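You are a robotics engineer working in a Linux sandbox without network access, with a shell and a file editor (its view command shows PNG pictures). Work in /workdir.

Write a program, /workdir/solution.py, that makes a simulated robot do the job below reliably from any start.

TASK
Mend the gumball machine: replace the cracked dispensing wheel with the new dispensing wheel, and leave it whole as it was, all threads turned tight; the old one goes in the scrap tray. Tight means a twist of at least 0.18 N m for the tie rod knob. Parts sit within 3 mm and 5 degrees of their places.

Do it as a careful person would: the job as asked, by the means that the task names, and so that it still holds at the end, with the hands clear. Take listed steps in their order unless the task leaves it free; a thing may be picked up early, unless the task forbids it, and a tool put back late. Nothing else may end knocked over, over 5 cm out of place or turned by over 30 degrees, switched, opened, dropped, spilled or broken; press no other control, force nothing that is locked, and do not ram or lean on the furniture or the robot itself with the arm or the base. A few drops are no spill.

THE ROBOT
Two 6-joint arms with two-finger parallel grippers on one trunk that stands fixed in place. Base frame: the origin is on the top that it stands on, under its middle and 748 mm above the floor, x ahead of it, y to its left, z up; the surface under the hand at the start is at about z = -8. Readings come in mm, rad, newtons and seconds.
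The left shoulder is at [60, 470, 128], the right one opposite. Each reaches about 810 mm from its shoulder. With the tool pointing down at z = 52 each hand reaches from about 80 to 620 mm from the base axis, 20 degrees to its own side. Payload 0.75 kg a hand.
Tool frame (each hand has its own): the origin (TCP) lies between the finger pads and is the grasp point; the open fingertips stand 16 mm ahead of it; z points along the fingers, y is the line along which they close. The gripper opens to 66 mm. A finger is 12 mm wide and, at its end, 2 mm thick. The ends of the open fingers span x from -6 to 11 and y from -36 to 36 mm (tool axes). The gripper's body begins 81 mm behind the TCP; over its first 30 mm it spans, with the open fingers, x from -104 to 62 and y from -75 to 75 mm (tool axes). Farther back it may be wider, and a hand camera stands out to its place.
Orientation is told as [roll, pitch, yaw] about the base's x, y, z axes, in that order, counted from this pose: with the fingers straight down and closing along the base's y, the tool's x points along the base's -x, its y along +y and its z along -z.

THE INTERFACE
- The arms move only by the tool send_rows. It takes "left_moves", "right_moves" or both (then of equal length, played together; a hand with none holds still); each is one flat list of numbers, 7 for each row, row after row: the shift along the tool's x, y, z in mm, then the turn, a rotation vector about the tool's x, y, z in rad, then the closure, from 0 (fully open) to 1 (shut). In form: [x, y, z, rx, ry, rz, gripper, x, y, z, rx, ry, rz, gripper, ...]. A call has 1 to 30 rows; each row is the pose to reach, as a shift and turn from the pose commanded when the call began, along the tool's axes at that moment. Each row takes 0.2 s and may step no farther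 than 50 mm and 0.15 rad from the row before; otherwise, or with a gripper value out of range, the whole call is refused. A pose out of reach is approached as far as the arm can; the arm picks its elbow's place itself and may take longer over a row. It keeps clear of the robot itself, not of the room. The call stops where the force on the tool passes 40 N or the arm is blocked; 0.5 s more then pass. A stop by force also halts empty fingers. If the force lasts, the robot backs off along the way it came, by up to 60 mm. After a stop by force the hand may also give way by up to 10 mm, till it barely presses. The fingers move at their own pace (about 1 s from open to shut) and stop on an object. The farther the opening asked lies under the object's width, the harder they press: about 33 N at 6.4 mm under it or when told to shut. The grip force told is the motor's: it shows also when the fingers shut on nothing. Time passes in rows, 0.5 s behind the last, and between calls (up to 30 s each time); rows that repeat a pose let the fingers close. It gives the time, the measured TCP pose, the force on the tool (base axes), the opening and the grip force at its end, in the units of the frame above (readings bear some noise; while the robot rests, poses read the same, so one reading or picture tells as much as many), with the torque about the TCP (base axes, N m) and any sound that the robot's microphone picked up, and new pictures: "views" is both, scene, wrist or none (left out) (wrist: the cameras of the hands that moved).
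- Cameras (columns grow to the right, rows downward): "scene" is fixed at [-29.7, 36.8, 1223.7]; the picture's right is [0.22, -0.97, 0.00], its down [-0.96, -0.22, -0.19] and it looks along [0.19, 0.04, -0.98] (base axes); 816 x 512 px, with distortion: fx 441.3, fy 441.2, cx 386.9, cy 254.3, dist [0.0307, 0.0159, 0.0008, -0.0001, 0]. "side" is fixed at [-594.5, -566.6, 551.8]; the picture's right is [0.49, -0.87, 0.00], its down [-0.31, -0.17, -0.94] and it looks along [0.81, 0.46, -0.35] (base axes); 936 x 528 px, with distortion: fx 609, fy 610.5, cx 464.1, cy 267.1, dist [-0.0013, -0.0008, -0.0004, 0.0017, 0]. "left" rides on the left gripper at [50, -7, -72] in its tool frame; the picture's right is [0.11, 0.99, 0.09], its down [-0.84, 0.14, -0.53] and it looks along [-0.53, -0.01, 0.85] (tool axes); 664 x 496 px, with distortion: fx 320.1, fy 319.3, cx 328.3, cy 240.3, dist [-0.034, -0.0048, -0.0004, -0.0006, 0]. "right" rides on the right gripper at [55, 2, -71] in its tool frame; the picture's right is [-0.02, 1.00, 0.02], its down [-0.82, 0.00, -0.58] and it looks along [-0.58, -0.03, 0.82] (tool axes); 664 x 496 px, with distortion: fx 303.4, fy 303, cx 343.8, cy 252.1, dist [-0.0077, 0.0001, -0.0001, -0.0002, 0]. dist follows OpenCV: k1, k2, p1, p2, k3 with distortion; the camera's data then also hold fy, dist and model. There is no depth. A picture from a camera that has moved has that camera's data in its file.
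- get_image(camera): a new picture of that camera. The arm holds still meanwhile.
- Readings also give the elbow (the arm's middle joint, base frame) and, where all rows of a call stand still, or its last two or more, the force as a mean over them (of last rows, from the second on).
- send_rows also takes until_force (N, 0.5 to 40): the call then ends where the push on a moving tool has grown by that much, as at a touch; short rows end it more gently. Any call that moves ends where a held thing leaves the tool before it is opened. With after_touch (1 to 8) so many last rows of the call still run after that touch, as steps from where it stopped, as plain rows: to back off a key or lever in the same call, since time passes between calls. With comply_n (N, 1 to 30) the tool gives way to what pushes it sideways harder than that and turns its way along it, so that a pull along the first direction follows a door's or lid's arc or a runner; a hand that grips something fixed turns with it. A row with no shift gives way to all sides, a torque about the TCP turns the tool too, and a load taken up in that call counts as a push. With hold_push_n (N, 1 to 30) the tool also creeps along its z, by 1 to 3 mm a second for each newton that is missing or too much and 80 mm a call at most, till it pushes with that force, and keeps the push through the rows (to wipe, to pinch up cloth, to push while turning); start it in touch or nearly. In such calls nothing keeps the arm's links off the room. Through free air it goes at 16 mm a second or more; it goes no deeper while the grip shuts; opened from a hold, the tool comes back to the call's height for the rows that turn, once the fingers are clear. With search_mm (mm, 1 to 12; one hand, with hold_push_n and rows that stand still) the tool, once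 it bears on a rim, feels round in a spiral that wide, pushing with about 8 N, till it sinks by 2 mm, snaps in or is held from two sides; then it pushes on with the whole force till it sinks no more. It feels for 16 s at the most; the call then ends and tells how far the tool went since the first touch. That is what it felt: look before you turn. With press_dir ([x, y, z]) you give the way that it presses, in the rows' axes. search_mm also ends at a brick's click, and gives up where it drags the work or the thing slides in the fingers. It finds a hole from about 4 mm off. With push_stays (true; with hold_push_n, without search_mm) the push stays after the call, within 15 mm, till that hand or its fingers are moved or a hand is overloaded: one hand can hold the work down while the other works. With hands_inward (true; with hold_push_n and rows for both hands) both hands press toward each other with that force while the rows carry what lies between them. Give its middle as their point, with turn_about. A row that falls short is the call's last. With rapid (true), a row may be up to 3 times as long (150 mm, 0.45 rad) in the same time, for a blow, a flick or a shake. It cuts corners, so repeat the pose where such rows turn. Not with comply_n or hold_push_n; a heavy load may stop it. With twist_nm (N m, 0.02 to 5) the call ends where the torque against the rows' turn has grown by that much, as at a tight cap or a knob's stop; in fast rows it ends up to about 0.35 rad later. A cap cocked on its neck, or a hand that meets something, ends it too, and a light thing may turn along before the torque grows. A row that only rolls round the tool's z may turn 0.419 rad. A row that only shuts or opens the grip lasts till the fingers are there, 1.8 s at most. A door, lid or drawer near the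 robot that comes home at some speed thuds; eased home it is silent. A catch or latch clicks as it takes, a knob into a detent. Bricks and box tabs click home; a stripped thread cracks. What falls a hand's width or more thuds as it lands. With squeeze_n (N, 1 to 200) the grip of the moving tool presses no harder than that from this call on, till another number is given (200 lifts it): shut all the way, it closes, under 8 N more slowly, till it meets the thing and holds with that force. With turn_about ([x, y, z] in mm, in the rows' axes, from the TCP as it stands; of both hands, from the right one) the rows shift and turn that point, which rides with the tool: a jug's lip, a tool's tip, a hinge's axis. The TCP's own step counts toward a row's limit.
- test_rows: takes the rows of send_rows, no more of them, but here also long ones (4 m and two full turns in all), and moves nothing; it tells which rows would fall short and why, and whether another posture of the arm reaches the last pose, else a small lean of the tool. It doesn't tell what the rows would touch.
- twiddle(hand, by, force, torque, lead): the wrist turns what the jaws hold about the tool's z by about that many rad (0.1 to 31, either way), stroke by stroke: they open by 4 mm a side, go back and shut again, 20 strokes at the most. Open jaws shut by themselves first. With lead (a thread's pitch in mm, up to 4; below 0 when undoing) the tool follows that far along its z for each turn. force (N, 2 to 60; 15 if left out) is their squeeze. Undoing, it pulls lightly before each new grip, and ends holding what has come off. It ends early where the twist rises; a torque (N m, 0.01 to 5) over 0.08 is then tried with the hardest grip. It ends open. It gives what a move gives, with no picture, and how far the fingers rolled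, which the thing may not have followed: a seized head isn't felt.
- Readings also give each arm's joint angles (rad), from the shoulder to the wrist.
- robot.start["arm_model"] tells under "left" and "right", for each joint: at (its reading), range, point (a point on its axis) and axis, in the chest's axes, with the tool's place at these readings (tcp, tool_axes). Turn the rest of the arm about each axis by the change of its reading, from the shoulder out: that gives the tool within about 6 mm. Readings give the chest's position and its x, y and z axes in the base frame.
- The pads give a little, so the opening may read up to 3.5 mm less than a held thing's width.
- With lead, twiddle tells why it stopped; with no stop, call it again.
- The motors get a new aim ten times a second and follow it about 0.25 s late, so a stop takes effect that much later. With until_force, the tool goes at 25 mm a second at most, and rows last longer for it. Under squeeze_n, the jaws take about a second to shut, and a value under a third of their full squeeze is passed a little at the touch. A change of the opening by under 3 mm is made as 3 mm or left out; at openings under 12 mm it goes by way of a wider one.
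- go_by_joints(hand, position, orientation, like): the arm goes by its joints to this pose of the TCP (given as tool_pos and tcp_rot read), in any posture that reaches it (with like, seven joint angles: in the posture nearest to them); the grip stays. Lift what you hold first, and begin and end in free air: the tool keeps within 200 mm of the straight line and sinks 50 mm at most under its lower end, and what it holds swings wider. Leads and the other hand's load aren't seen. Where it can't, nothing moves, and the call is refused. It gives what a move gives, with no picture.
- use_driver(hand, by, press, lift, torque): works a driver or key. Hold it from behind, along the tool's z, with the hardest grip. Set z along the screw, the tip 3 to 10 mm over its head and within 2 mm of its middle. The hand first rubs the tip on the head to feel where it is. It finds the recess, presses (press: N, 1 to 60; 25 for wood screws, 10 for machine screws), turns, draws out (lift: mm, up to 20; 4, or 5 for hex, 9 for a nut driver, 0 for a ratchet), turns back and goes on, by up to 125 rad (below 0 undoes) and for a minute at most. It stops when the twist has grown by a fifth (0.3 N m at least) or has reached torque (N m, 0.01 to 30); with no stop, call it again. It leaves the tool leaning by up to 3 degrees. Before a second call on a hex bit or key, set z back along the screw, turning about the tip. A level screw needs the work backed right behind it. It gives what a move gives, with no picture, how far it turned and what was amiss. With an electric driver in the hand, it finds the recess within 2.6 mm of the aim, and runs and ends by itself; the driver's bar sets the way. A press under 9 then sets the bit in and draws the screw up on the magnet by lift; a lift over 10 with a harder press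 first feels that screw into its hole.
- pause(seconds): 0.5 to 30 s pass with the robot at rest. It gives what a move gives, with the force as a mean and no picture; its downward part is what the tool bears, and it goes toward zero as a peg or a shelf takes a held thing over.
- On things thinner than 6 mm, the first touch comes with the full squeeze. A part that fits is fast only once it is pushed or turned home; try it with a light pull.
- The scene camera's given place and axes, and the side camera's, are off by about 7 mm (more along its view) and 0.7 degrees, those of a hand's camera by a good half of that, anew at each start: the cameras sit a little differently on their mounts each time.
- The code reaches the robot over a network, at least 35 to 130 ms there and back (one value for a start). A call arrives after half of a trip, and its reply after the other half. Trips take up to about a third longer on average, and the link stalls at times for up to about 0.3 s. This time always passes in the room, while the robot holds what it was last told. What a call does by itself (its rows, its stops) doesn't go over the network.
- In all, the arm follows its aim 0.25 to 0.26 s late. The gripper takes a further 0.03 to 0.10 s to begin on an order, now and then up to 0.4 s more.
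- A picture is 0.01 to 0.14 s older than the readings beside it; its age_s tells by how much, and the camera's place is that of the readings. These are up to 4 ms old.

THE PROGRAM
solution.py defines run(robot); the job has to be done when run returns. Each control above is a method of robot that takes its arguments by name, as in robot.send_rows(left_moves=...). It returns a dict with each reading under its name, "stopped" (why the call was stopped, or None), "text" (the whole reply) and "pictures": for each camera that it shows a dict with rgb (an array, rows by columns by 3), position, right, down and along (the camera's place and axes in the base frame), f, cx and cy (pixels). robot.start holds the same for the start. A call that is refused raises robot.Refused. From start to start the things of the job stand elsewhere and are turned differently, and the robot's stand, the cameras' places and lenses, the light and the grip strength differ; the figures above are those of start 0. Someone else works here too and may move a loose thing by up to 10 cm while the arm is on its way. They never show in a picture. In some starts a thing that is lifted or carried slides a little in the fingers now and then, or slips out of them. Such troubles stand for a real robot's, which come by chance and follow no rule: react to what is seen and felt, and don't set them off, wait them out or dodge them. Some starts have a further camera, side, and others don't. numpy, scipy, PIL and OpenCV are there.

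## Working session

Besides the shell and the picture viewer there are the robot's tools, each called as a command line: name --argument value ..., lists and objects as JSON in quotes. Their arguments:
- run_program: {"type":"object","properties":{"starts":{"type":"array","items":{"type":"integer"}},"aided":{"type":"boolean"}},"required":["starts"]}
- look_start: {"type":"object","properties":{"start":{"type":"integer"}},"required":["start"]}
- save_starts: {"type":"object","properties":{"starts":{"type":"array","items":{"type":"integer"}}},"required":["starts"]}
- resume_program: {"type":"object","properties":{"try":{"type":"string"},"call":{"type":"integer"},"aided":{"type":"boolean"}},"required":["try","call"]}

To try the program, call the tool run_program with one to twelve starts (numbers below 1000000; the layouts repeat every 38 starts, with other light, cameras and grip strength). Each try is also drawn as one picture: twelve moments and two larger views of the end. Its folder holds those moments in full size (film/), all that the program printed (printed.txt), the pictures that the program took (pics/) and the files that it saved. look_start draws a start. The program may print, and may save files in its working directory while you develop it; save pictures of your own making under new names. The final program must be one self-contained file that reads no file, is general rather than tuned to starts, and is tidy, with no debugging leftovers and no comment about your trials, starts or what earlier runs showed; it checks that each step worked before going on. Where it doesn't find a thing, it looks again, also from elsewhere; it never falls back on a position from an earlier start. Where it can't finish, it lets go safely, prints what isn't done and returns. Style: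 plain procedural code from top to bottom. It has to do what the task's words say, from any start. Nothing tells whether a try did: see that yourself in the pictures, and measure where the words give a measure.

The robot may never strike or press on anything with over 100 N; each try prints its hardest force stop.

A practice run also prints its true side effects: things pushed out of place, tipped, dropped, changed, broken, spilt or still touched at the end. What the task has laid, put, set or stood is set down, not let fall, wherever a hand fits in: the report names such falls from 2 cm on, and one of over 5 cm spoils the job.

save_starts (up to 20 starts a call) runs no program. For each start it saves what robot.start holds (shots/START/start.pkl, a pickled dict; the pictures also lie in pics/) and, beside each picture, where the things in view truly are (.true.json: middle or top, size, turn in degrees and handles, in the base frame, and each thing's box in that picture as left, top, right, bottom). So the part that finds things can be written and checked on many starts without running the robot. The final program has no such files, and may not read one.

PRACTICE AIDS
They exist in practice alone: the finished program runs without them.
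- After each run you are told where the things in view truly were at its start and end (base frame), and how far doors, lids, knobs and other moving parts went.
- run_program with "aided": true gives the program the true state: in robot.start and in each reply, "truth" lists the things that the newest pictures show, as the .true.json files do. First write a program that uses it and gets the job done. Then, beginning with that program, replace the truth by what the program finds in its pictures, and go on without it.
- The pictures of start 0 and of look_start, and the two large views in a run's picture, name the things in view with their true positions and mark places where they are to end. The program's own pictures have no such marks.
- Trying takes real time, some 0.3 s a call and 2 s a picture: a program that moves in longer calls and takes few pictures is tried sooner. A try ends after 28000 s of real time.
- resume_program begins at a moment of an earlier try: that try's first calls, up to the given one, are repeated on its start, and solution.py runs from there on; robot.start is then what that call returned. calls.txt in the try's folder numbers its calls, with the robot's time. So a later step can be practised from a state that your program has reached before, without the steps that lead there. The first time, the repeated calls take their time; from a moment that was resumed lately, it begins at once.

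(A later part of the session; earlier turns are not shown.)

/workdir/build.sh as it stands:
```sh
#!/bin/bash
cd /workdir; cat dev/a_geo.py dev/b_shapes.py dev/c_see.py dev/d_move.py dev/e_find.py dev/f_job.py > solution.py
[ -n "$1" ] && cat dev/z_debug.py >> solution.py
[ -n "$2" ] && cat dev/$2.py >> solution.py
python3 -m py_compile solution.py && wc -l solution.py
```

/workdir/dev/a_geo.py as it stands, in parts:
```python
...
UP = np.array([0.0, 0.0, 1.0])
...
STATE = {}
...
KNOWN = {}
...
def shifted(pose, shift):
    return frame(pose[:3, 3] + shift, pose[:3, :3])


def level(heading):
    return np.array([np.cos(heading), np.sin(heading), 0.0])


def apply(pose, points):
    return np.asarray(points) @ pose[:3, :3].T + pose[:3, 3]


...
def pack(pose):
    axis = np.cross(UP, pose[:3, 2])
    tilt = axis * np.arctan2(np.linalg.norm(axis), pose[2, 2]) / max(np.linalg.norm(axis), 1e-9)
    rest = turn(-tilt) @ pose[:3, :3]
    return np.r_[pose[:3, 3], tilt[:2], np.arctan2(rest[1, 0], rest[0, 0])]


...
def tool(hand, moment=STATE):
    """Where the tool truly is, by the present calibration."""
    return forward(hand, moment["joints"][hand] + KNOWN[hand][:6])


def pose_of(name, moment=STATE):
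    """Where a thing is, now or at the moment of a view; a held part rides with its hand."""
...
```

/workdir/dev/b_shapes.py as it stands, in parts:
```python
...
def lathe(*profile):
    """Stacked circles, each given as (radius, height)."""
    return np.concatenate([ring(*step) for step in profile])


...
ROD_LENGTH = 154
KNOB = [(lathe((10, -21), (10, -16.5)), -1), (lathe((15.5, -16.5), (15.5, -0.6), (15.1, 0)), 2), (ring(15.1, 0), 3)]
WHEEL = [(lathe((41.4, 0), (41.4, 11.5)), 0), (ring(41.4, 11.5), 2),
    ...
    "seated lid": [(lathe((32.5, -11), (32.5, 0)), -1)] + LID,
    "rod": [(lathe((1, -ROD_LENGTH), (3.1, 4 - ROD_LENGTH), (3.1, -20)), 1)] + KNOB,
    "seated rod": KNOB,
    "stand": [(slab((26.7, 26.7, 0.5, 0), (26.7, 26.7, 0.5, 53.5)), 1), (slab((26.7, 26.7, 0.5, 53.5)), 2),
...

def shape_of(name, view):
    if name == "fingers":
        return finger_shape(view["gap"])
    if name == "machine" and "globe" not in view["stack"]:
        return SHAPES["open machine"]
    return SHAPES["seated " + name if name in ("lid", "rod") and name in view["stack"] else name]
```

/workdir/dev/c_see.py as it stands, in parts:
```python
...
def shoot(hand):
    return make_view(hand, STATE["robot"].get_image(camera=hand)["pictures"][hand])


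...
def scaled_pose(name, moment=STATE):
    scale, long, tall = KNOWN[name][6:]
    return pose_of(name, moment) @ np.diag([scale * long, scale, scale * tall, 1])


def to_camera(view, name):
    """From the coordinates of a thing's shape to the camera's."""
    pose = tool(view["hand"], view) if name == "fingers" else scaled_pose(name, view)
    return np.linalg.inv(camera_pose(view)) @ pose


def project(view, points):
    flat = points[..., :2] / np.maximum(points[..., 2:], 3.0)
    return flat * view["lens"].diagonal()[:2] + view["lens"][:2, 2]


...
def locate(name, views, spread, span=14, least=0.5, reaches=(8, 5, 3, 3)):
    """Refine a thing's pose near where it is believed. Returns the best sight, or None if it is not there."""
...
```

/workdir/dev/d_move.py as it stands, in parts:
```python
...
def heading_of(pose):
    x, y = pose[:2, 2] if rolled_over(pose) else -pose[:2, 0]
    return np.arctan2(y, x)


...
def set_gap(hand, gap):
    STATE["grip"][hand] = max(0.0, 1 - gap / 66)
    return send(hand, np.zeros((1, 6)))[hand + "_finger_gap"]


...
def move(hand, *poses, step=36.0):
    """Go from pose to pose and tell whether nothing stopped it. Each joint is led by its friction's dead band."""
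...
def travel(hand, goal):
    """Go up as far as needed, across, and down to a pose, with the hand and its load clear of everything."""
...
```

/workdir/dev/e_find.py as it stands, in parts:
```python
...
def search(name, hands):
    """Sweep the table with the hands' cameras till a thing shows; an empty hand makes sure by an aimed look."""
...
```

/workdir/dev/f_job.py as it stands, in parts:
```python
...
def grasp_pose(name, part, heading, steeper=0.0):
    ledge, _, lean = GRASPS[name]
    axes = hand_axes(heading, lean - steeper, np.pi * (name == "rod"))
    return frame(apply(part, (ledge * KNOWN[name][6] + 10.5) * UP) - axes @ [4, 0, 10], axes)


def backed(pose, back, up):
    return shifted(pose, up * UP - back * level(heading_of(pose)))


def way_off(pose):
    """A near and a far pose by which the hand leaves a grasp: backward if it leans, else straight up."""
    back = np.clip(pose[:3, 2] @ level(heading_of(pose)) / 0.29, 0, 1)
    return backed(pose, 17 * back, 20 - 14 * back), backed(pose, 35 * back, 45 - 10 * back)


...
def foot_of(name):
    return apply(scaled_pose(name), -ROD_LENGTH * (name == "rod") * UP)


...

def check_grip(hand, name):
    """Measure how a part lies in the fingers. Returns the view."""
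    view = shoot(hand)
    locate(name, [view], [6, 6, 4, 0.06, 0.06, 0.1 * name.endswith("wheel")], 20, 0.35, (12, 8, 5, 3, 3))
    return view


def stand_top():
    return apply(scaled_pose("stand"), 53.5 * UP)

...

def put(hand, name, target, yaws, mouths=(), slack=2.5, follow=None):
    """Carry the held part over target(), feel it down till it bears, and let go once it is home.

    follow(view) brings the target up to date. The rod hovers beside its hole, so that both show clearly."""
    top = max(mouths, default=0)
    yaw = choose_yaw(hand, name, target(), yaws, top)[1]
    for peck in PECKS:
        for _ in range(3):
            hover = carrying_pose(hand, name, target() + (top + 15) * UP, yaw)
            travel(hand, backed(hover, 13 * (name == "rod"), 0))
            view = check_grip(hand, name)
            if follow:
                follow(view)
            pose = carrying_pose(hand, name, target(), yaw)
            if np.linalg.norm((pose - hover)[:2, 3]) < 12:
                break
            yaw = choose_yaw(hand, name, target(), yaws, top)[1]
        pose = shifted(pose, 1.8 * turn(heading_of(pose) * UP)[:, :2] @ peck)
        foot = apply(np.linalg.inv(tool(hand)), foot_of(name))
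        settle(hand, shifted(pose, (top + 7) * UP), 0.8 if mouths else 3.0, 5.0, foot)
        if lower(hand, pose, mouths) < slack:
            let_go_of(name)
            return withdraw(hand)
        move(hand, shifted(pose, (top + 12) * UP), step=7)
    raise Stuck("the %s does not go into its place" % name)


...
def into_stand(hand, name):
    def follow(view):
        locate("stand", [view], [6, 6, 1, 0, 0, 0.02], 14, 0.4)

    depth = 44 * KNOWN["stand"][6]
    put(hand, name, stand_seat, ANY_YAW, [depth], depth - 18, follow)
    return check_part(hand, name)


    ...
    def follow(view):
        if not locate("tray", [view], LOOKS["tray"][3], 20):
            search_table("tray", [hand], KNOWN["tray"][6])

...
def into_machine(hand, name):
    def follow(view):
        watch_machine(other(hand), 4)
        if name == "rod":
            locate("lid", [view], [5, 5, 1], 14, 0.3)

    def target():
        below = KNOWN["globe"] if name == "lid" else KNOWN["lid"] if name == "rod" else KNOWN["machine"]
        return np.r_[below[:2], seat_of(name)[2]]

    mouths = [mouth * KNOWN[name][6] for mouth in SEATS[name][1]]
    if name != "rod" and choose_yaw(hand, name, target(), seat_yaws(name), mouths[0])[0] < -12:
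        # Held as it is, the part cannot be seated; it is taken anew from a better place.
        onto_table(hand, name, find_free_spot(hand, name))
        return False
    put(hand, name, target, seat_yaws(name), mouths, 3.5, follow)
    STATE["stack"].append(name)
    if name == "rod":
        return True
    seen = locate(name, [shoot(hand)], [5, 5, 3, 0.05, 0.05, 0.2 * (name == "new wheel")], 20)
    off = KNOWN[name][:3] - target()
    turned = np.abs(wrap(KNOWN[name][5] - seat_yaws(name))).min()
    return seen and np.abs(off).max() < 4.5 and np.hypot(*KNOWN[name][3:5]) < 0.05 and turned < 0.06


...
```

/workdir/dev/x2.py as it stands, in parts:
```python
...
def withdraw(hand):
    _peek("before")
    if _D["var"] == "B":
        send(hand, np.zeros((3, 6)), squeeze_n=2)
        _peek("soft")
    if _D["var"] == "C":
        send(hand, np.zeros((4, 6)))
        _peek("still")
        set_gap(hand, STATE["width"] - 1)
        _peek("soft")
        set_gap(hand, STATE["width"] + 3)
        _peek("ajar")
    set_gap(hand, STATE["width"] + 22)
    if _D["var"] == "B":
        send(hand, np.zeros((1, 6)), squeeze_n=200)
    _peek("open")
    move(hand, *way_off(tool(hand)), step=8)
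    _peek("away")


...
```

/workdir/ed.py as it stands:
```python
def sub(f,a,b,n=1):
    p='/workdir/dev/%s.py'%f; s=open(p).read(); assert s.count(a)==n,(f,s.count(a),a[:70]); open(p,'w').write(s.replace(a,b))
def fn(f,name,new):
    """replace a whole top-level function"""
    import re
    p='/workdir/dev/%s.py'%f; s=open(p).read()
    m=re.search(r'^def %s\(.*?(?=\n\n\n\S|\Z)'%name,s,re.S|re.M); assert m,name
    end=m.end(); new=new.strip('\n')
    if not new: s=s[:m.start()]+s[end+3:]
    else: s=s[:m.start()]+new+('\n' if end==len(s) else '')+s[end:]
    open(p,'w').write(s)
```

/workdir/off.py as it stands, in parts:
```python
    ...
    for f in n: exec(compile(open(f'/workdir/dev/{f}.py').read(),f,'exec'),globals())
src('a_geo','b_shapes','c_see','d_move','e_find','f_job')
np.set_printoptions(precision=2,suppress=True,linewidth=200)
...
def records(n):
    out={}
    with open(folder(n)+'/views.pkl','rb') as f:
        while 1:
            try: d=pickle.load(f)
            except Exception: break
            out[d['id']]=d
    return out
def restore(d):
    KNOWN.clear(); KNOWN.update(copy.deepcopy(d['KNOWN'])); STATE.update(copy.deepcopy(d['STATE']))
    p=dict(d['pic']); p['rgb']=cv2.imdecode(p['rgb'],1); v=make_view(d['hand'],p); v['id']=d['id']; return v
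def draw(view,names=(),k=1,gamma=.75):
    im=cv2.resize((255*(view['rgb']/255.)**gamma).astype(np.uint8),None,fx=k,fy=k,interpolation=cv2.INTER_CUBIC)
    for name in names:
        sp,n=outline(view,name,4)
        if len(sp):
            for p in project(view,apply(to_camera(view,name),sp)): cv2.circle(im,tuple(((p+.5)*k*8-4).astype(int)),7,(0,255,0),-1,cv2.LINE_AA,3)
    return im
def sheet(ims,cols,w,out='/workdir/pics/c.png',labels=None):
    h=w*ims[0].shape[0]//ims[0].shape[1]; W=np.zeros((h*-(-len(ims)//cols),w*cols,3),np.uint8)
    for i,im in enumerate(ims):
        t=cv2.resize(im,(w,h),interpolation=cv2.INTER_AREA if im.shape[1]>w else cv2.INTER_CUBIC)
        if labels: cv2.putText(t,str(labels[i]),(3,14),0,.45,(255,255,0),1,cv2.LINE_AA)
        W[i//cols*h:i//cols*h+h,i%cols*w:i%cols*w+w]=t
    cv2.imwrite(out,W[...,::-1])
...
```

```bash
cd /workdir && grep "PEEK\|lower ->" runs/022_start23/log.txt | sed 's/  */ /g; s/| 0.850 1.00 1.00\] ERR//' | cut -c1-120
```

```text
 406.6 #318 lower -> 1.07 
 406.6 #319 PEEK A before [213.9 72.7 79.1 | 0.1 -0.1 23.5  [ 1.9 -1.3 3.1] yaw -95.0 tilt 0
 407.7 #321 PEEK A open [214.1 72.5 79.0 | 0.0 -0.2 23.3  [ 2.1 -1.5 3. ] yaw -95.0 tilt 0
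 410.0 #323 PEEK A away [213.9 71.7 79.1 | 0.0 -0.2 19.5  [ 1.8 -2.3 3.1] yaw -99.0 tilt 0
 433.8 #347 lower -> 0.89 
 433.8 #348 PEEK B before [213.3 73.6 79.2 | -0.0 -0.0 24.1  [ 2.3 -1.4 3.1] yaw -95.0 tilt 0
 435.1 #350 PEEK B soft [213.7 72.7 79.4 | 0.0 -0.1 23.9  [ 1.7 -1.3 2.4] yaw -95.0 tilt 0
 437.2 #353 PEEK B open [213.7 72.6 79.1 | -0.0 -0.3 23.8  [ 1.7 -1.4 3. ] yaw -95.0 tilt 0
 439.8 #355 PEEK B away [213.6 71.9 79.2 | -0.0 -0.2 17.1  [ 1.5 -3.1 3.1] yaw -102.0 tilt 0
 460.9 #376 lower -> 1.14 
 460.9 #377 PEEK C before [214.0 73.1 79.3 | -0.3 0.1 23.4  [ 2.1 -1.8 2.2] yaw -95.0 tilt 0
 462.5 #379 PEEK C still [213.9 72.6 79.4 | -0.5 0.3 23.4  [ 1.9 -1.3 2.3] yaw -95.0 tilt 1
 463.4 #381 PEEK C soft [213.8 72.6 79.4 | -0.5 0.3 23.4  [ 1.9 -1.3 2.3] yaw -95.0 tilt 0
 464.9 #383 PEEK C ajar [213.8 72.8 79.1 | 0.1 -0.2 23.2  [ 1.7 -1.2 3. ] yaw -96.0 tilt 0
 466.1 #385 PEEK C open [214.1 72.8 79.0 | 0.0 -0.2 23.2  [ 2. -1.2 2.9] yaw -96.0 tilt 0
 468.4 #387 PEEK C away [213.7 71.9 79.4 | 0.1 -0.2 21.8  [ 1.7 -2.1 3.3] yaw -97.0 tilt 0
 493.5 #413 lower -> 0.96 
 493.5 #414 PEEK A before [213.5 73.5 79.3 | -0.2 0.1 23.8  [ 2.5 -1.5 2.2] yaw -95.0 tilt 0
 494.7 #416 PEEK A open [213.7 73.4 79.0 | -0.0 -0.2 23.6  [ 1.6 -1.6 3. ] yaw -95.0 tilt 0
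 497.0 #418 PEEK A away [213.2 72.5 79.1 | 0.1 -0.2 23.6  [ 1.2 -2.5 3. ] yaw -95.0 tilt 0
 520.4 #442 lower -> 0.85 
 520.4 #443 PEEK B before [213.7 72.7 79.1 | 0.2 -0.1 24.1  [ 1.7 -1.3 3. ] yaw -95.0 tilt 0
 521.7 #445 PEEK B soft [213.9 72.7 79.1 | 0.1 -0.2 24.2  [ 1.8 -1.4 3. ] yaw -95.0 tilt 0
 523.7 #448 PEEK B open [214.0 72.5 79.0 | 0.2 -0.2 24.0  [ 1.9 -1.5 3. ] yaw -95.0 tilt 0
 526.0 #450 PEEK B away [213.3 72.3 78.9 | 0.1 -0.3 20.3  [ 2.2 -2.8 2.8] yaw -117.0 tilt 0
 554.1 #479 lower -> 1.25 
 554.1 #480 PEEK C before [213.6 73.6 79.4 | -0.3 0.2 23.8  [ 2.6 -2.3 2.4] yaw -95.0 tilt 0
 555.7 #482 PEEK C still [213.9 74.2 79.3 | -0.2 0.0 23.7  [ 2.9 -1.8 2.2] yaw -95.0 tilt 0
 557.1 #484 PEEK C soft [213.9 73.9 79.3 | -0.1 -0.1 23.8  [ 2.9 -2.1 3.2] yaw -95.0 tilt 0
 558.6 #486 PEEK C ajar [213.6 73.7 79.0 | -0.1 -0.2 23.9  [ 2.6 -1.3 2.9] yaw -95.0 tilt 0
 559.8 #488 PEEK C open [213.6 73.7 79.0 | -0.1 -0.1 23.9  [ 2.5 -1.3 3. ] yaw -95.0 tilt 0
 562.1 #490 PEEK C away [213.5 72.8 79.5 | -0.2 -0.1 23.9  [ 2.4 -2.2 3.4] yaw -95.0 tilt 0
 587.0 #515 lower -> 1.07 
 587.0 #516 PEEK A before [214.1 72.7 79.2 | 0.2 -0.2 23.6  [ 2. -1.3 3.1] yaw -95.0 tilt 0
 588.4 #518 PEEK A open [214.2 72.6 79.1 | 0.1 -0.2 23.5  [ 2.1 -1.4 3.1] yaw -95.0 tilt 0
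 590.7 #520 PEEK A away [214.0 71.8 79.2 | -0.0 -0.2 21.3  [ 1.9 -2.2 3.1] yaw -97.0 tilt 0
 613.1 #543 lower -> 1.03 
 613.1 #544 PEEK B before [215.0 74.1 79.2 | -0.0 -0.2 23.4  [ 2. -1.9 3.1] yaw -95.0 tilt 0
 614.4 #546 PEEK B soft [215.0 74.1 79.2 | -0.0 -0.1 23.5  [ 1.9 -1.9 3.1] yaw -95.0 tilt 0
 616.5 #549 PEEK B open [215.2 73.9 79.1 | -0.1 -0.1 23.5  [ 2.1 -2.1 3.1] yaw -95.0 tilt 0
 618.9 #551 PEEK B away [214.8 72.8 79.3 | 0.0 -0.3 23.0  [ 1.8 -2.2 3.2] yaw -96.0 tilt 0
 639.4 #571 lower -> 1.05 
 639.4 #572 PEEK C before [213.7 72.8 79.1 | 0.1 -0.2 23.6  [ 1.7 -1.2 2.1] yaw -95.0 tilt 0
 640.9 #574 PEEK C still [214.1 72.7 79.1 | 0.2 -0.2 23.7  [ 2. -1.4 2. ] yaw -95.0 tilt 0
 642.3 #576 PEEK C soft [214.2 72.6 79.1 | 0.2 -0.2 23.7  [ 2.1 -1.4 3. ] yaw -95.0 tilt 0
 644.1 #578 PEEK C ajar [214.0 72.3 79.2 | 0.1 -0.2 23.7  [ 2. -1.7 3.1] yaw -95.0 tilt 0
 645.3 #580 PEEK C open [214.0 72.4 79.1 | 0.1 -0.2 23.7  [ 2. -1.6 3. ] yaw -95.0 tilt 0
 647.7 #582 PEEK C away [213.4 72.2 79.2 | 0.1 -0.3 21.1  [ 2.4 -2.8 3.1] yaw -117.0 tilt 0
```

```bash
cd /workdir && cat yaws.py; for r in 021_start23 021_start6 021_start3; do echo $r; grep "(lid v\|(globe v\|transfer(.* \(lid\|globe\)" runs/$r/log.txt | python3 -c "
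import sys,re
for l in sys.stdin:
    m=re.search(r'(lid|globe) v(\d+).*\| \S+ \S+ (\S+) \|.*yaw (\S+)',l)
    if m: print('%s#%s %.0f'%(m[1][0],m[2],(float(m[4])-float(m[3])+45)%90-45),end='; ')
    elif 'transfer' in l: print(); print(l.split('transfer')[1][:12],end=' ')
"; echo; done
```

```text
from off import *
# yaws.py RUN : truth of body/lid/globe yaw and body position whenever they change
for f in sys.argv[1:]:
    R=records(f); last={}; out=[]
    for i,d in R.items():
        for k,n in (('B','machine body'),('g','machine globe'),('l','machine lid')):
            t=d['truth'].get(n)
            if not t: continue
            v=np.r_[t['yaw'],t['centre'][:2] if k=='B' else (0,0)]
            if k not in last or np.abs(v-last[k]).max()>=2: out.append('#%d %s%d'%(i,k,v[0])+('(%d,%d)'%tuple(v[1:]) if k=='B' else '')); last[k]=v
    print(f,' '.join(out))
021_start23
l#127 2; l#129 2; l#139 -0; 
(left lid  [ l#195 1; l#204 1; l#214 1; 
(left globe  g#220 1; g#230 1; g#237 1; 
(left globe  g#391 1; g#398 0; g#413 1; 
(left lid )
 l#415 1; l#425 2; l#437 1; l#448 1; l#472 3; l#494 5; l#602 4; 
021_start6
l#122 0; l#124 0; l#134 -0; 
(left lid  [ l#225 -1; l#235 -1; l#244 -1; 
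(left globe  g#250 1; g#260 -0; g#270 -0; 
(left globe  g#335 -0; g#342 0; g#352 0; 
(left lid )
 l#354 -1; l#363 1; l#368 1; l#370 1; l#372 1; l#378 1; l#387 0; l#396 0; l#495 0; 
021_start3
l#148 2; l#150 2; l#161 1; 
(right lid   l#191 1; l#204 1; l#212 0; 
(right globe g#216 1; g#225 1; g#233 0; 
(right globe g#300 0; g#308 1; g#324 1; 
(right lid ) l#326 0; l#334 -5; l#348 -6; l#357 -6; l#465 -5; 
```

```bash
cd /workdir && cp -r dev bak/dev_021 && python3 - <<'EOF'
from ed import *
sub('f_job','''    set_gap(hand, STATE["width"] + 22)
    move(hand, *way_off(tool(hand)), step=8)''','''    """Open the fingers and leave a part, rising first so as not to brush it."""
    set_gap(hand, STATE["width"] + 22)
    move(hand, shifted(tool(hand), 18 * UP), way_off(tool(hand))[1], step=8)''')
sub('f_job','+ 10.5) * UP','+ 11) * UP')
sub('b_shapes','''    "rod": [(lathe((1, -ROD_LENGTH), (3.1, 4 - ROD_LENGTH), (3.1, -20)), 1)] + KNOB,
''','''    "rod": SHAFT + KNOB,
    "shaft": SHAFT + [(lathe((17, -22), (17, 0)), -1)],
''')
sub('b_shapes','''KNOB = [(lathe((10''','''SHAFT = [(lathe((1, -ROD_LENGTH), (3.1, 4 - ROD_LENGTH), (3.1, -20)), 1)]
KNOB = [(lathe((10''')
sub('b_shapes','''def shape_of(name, view):
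''','''def shape_of(name, view):
    name = view.get("detail", name)
''')
fn('f_job','check_grip','''
def check_grip(hand, name):
    """Measure how a part lies in the fingers; the rod's tilt is told best by its shaft alone. Returns the view."""
    view = shoot(hand)
    locate(name, [view], [6, 6, 4, 0.06, 0.06, 0.1 * name.endswith("wheel")], 20, 0.35, (12, 8, 5, 3, 3))
    if name == "rod":
        locate(name, [{**view, "detail": "shaft"}], [0, 0, 0, 0.1, 0.1], 0, 0.35, (10, 8, 5, 3))
    return view
''')
EOF
cat > t4.py <<'EOF'
from off import *
import off
ims=[];lab=[]
for run,ids in (('021_start6',(141,152,162,370)),('021_start23',(148,448,472)),('021_start31',(153,)),('021_start3',(168,348))):
    R=records(run)
    ids=[i for i,d in R.items() if 'rod' in d['STATE']['held'] and d['STATE']['held']['rod'][0]==d['hand']]
    for i in ids[:2]+ids[-2:]:
        v=restore(R[i]); off.shoot=lambda h:v
        locate('rod',[v],[6,6,4,.06,.06],20,.35,(12,8,5,3,3)); f0=foot_of('rod'); restore(R[i])
        check_grip(v['hand'],'rod'); t=R[i]['truth'].get('tie rod knob',{})
        print(run,i,'change',foot_of('rod')-f0,'tilt',np.degrees(np.hypot(*pack(pose_of('rod'))[3:5])).round(1),t.get('tilt'), (apply(scaled_pose('rod'),-77*UP)-t['centre']) if t else '')
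        c=project(v,apply(to_camera(v,'rod'),-ROD_LENGTH*UP))*4
        x,y=c.astype(int); ims.append(draw(v,['rod'],4)[y-130:y+170,x-150:x+150]); lab.append(run[9:]+' %d'%i)
sheet(ims,4,300,labels=lab)
EOF
python3 t4.py
```

```text
021_start6 141 change [-0.33 -0.84  0.02] tilt 1.6 2 [-3.3   1.74 -2.15]
021_start6 152 change [-1.41 -4.18 -0.05] tilt 0.5 0 [-3.23  0.61 -1.28]
021_start6 206 change [-1.02 -3.53 -0.06] tilt 0.5 1 [-3.57  0.43 -1.31]
021_start6 396 change [0.05 0.35 0.01] tilt 2.2 1 [-3.87  3.46 -0.12]
021_start23 148 change [-0.61 -2.88  0.08] tilt 2.2 2 [ 2.98 -5.25  2.68]
021_start23 161 change [-0.48 -2.75 -0.03] tilt 0.3 0 [ 2.6  -6.07  2.07]
021_start23 472 change [-0.32  3.92  0.02] tilt 1.3 2 [ 0.98 -0.85  1.07]
021_start23 494 change [-0.3   6.06  0.13] tilt 2.6 1 [ 0.72 -0.35  1.31]
021_start31 153 change [-1.78 -2.54  0.06] tilt 1.9 2 [ 3.77 -4.11  1.54]
021_start31 162 change [-1.17 -1.92 -0.02] tilt 0.6 1 [ 3.29 -4.37  2.05]
021_start31 162 change [-1.17 -1.92 -0.02] tilt 0.6 1 [ 3.29 -4.37  2.05]
021_start31 170 change [-1.56 -2.58 -0.01] tilt 0.4 1 [ 3.33 -3.88  1.82]
021_start3 170 change [-0.59  0.01  0.01] tilt 2.2 2 [-1.48 -0.34 -1.56]
021_start3 357 change [-0.14 -0.97  0.04] tilt 2.5 1 [ 3.23 -1.9  -1.15]
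021_start3 170 change [-0.59  0.01  0.01] tilt 2.2 2 [-1.48 -0.34 -1.56]
021_start3 357 change [-0.14 -0.97  0.04] tilt 2.5 1 [ 3.23 -1.9  -1.15]
```

View /workdir/pics/c.png

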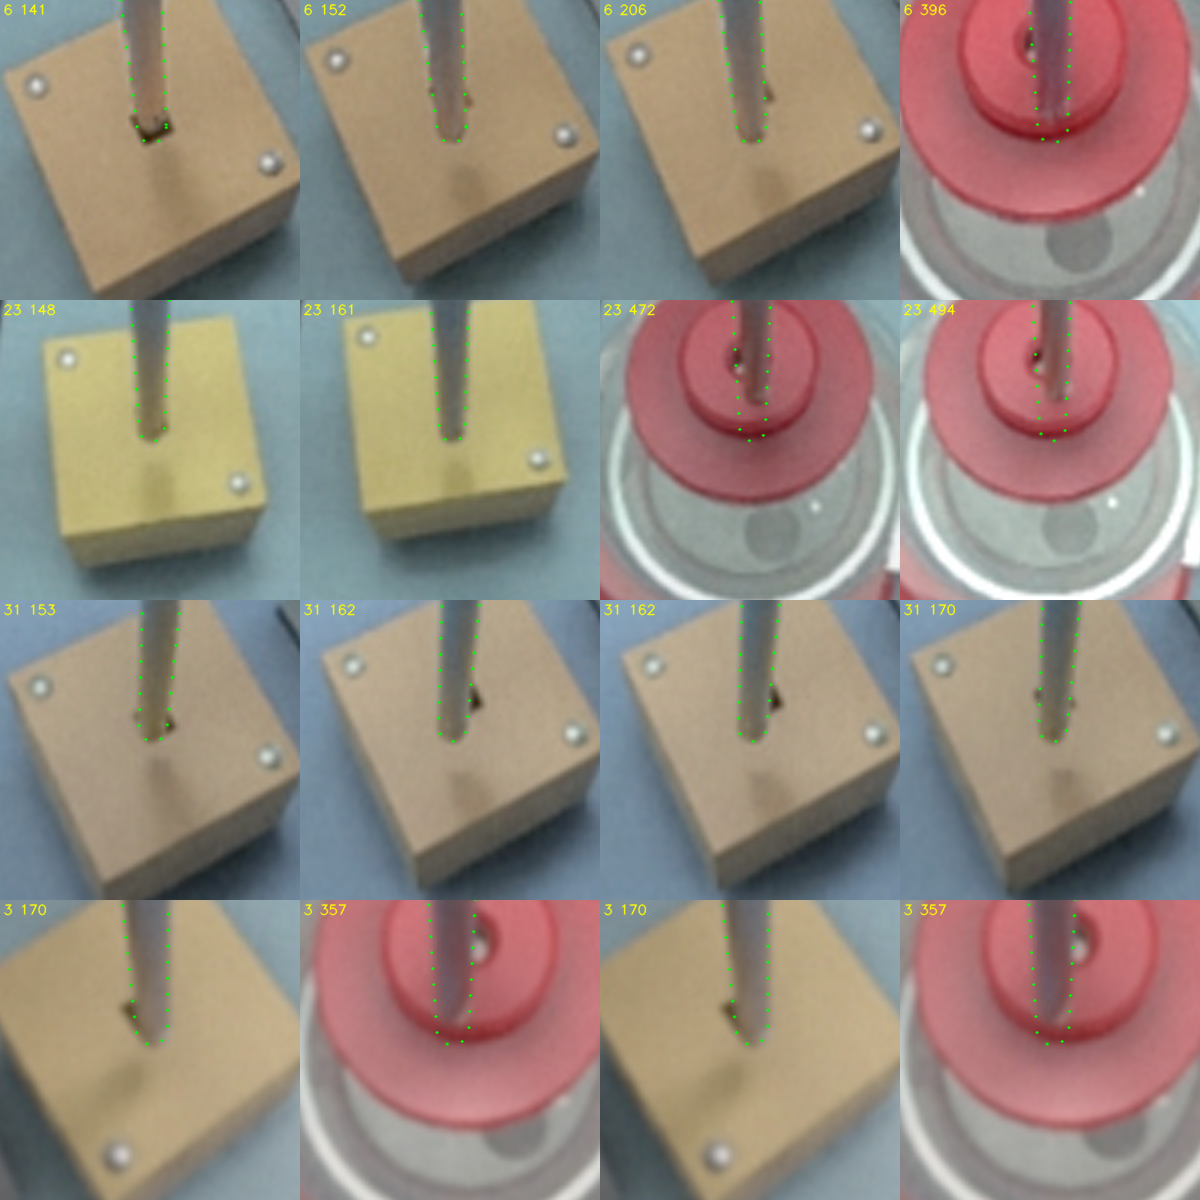

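```bash
cd /workdir && for r in runs/018_* runs/020_* runs/021_*; do grep -B3 -A2 "recover(" $r/log.txt | sed 's/  */ /g; s/, /,/g' | cut -c1-260 | sed "s/^/${r:5} /"; done; echo; cat runs/018_*/log.txt runs/02[01]_*/log.txt | grep -o "gf [0-9]*" | sort | uniq -c | tr '\n' ' '
```

```text
018_start13  422.1 #339 . l n1 P[ 86.8 207.4 21.1] h-1.05 l0.45 F[1.2,-1.5,1.8] T[-0.05,0.02,-0.08] gap 32.8 gf 33 
018_start13  422.1 #339 lift(left lid)
018_start13  424.0 #340 . l n3 P[ 88.5 206.7 37. ] h-1.04 l0.45 F[0.0,-0.5,0.2] T[0.08,-0.02,0.04] gap 0.0 gf 26 !! ['stopped in row 3 (left hand): the held thing left the tool; the commanded pose is now the measured one']
018_start13  424.0 #340 recover(left lid)
018_start13  425.5 #341 . l n1 P[ 88.6 206.8 36.7] h-1.04 l0.45 F[0.1,-0.5,0.1] T[0.06,0.0,0.05] gap 54.4 gf 0 
018_start13  427.1 #342 . l n5 P[ 71.9 237.8 55.5] h-1.04 l0.45 F[-0.2,-3.8,-0.4] T[-0.04,-0.02,-0.07] gap 54.4 gf 0 
018_start14  315.1 #232 . l n1 P[177.8 50. 208.4] h-1.31 l0.45 F[-0.1,5.0,-0.1] T[0.05,0.03,-0.01] gap 55.4 gf 33 
018_start14  315.1 #232 lift(left globe)
018_start14  316.7 #233 . l n4 P[178.1 50.1 232.4] h-1.31 l0.45 F[0.6,-0.9,-0.9] T[0.06,0.03,-0.03] gap 29.0 gf 0 !! ['stopped in row 4 (left hand): the held thing left the tool; the commanded pose is now the measured one']
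018_start14  316.7 #233 recover(left globe)
018_start14  318.3 #234 . l n1 P[178.6 49.8 232.8] h-1.31 l0.45 F[1.0,-2.4,1.8] T[0.07,0.05,-0.06] gap 65.7 gf 0 
018_start14  319.9 #235 . l n5 P[167.7 84.1 251.5] h-1.31 l0.45 F[0.1,-4.9,2.1] T[-0.09,-0.05,0.08] gap 65.7 gf 0 
020_start20  475.8 #356 put(left lid [0.03] 3.50 )
020_start20  475.8 #356 travel(left P[174.7 17.6 256.7] h-1.40 l0.45)
020_start20  478.5 #357 . l n15 P[337.5 107.8 267.6] h-0.90 l0.44 F[0.2,-0.8,0.1] T[0.06,-0.02,0.02] gap 0.0 gf 22 !! ['heard: thud','stopped in row 7 (left hand): the held thing left the tool; the commanded pose is now the measured one']
020_start20  478.5 #357 recover(left lid)
020_start20  480.1 #358 . l n1 P[338.3 108. 267.6] h-0.90 l0.44 F[0.5,1.7,-1.3] T[0.0,-0.04,0.05] gap 56.3 gf 0 
020_start20  482.4 #359 . l n8 P[316. 135.8 301.1] h-0.90 l0.44 F[1.0,0.6,-2.0] T[-0.05,-0.02,-0.04] gap 56.3 gf 0 
020_start5  373.1 #289 put(right new wheel [0.66 2.75 4.85] 3.50 )
020_start5  373.1 #289 travel(right P[172.9 -17. 166.4] h0.37 l0.20)
020_start5  375.1 #290 . r n30 P[ 28.5 -305.5 162.7] h1.74 l0.21 F[-0.4,-1.4,-0.7] T[0.03,-0.01,-0.01] gap 0.0 gf 23 !! ['stopped in row 5 (right hand): the held thing left the tool; the commanded pose is now the measured one']
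020_start5  375.1 #290 recover(right new wheel)
020_start5  376.5 #291 . r n1 P[ 28.5 -305.7 162.6] h1.74 l0.21 F[-0.7,-1.0,-1.1] T[0.06,-0.05,-0.06] gap 51.6 gf 0 
020_start5  378.5 #292 . r n7 P[ 28.1 -305.1 205.9] h1.74 l0.21 F[0.0,-0.9,-2.4] T[0.07,0.06,0.02] gap 51.6 gf 0 
021_start31  299.9 #223 locate(globe v223 20 0.35 ) -> None [43.5 196.1 14.5 | -1.0 -0.6 -20.1 | 0.846 1.00 1.00] ERR [-33. 123. 12.7] yaw 160.0 tilt 129
021_start31  299.9 #223 settle(left P[ 39.7 200.5 109.7] h-1.69 l0.45 3.00 5.00 [45.97 0.29 96.8 ])
021_start31  300.9 #224 . l n3 P[ 41.9 198.7 119.1] h-1.70 l0.46 F[-1.3,-0.2,0.5] T[0.03,-0.05,0.05] gap 0.0 gf 24 !! ['stopped in row 1 (left hand): the held thing left the tool; the commanded pose is now the measured one']
021_start31  300.9 #224 recover(left globe)
021_start31  302.5 #225 . l n1 P[ 42.4 198.7 119.1] h-1.69 l0.46 F[0.1,-1.3,0.2] T[0.08,-0.02,-0.03] gap 65.5 gf 0 
021_start31  304.6 #226 . l n8 P[ 46.3 234.8 151.8] h-1.70 l0.46 F[-1.6,0.2,-2.7] T[-0.09,-0.02,0.05] gap 65.5 gf 0 

   3416 gf 0       1 gf 22       1 gf 23       2 gf 24       1 gf 26      28 gf 30     214 gf 31     629 gf 32    1998 gf 33     128 gf 34 
```

```bash
cd /workdir && python3 - <<'EOF'
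from ed import *
sub('f_job','slack=2.5, follow=None):','slack=2.5, follow=None, aside=0.0):')
sub('f_job','''    follow(view) brings the target up to date. The rod hovers beside its hole, so that both show clearly."""''','''    follow(view) brings the target up to date while the part hovers, aside of it by so many mm."""''')
sub('f_job','travel(hand, backed(hover, 13 * (name == "rod"), 0))','travel(hand, shifted(hover, aside * KNOWN[name][6] * level(heading_of(hover) + 1.85)))')
sub('f_job','[depth], depth - 18, follow)','[depth], depth - 18, follow, 16)')
sub('f_job','mouths, 3.5, follow)','mouths, 3.5, follow, 27.5 * (name == "rod"))')
EOF
./build.sh debug; timeout 550 python3 mock.py 1 1 0 3 15 32 2>&1 | tail -5
```

```text
1459 solution.py
0 t307 rod -0.3 | @100,160 | lid -0.0 | @380,140 | glo -0.0 | old 0.0 | new -0.3 | glo 0.0 | lid 0.3 | rod -1.1
3 t295 rod 0.3 | @280,-140 | lid -0.0 | @40,-200 | glo -0.0 | old -0.0 | new 0.3 | glo -0.0 | lid -0.0 | rod 1.6
15 t300 rod -0.3 | @100,160 | lid -0.0 | @360,140 | glo -0.0 | old -0.0 | new -0.0 LEAN-0.20 | glo -0.0 | lid -0.3 | rod -1.1
32 t301 rod -0.3 | @260,260 | lid -0.0 | @400,140 | glo 0.0 | old -0.0 | new -0.1 | glo 0.0 | lid 0.3 | rod -1.6
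```

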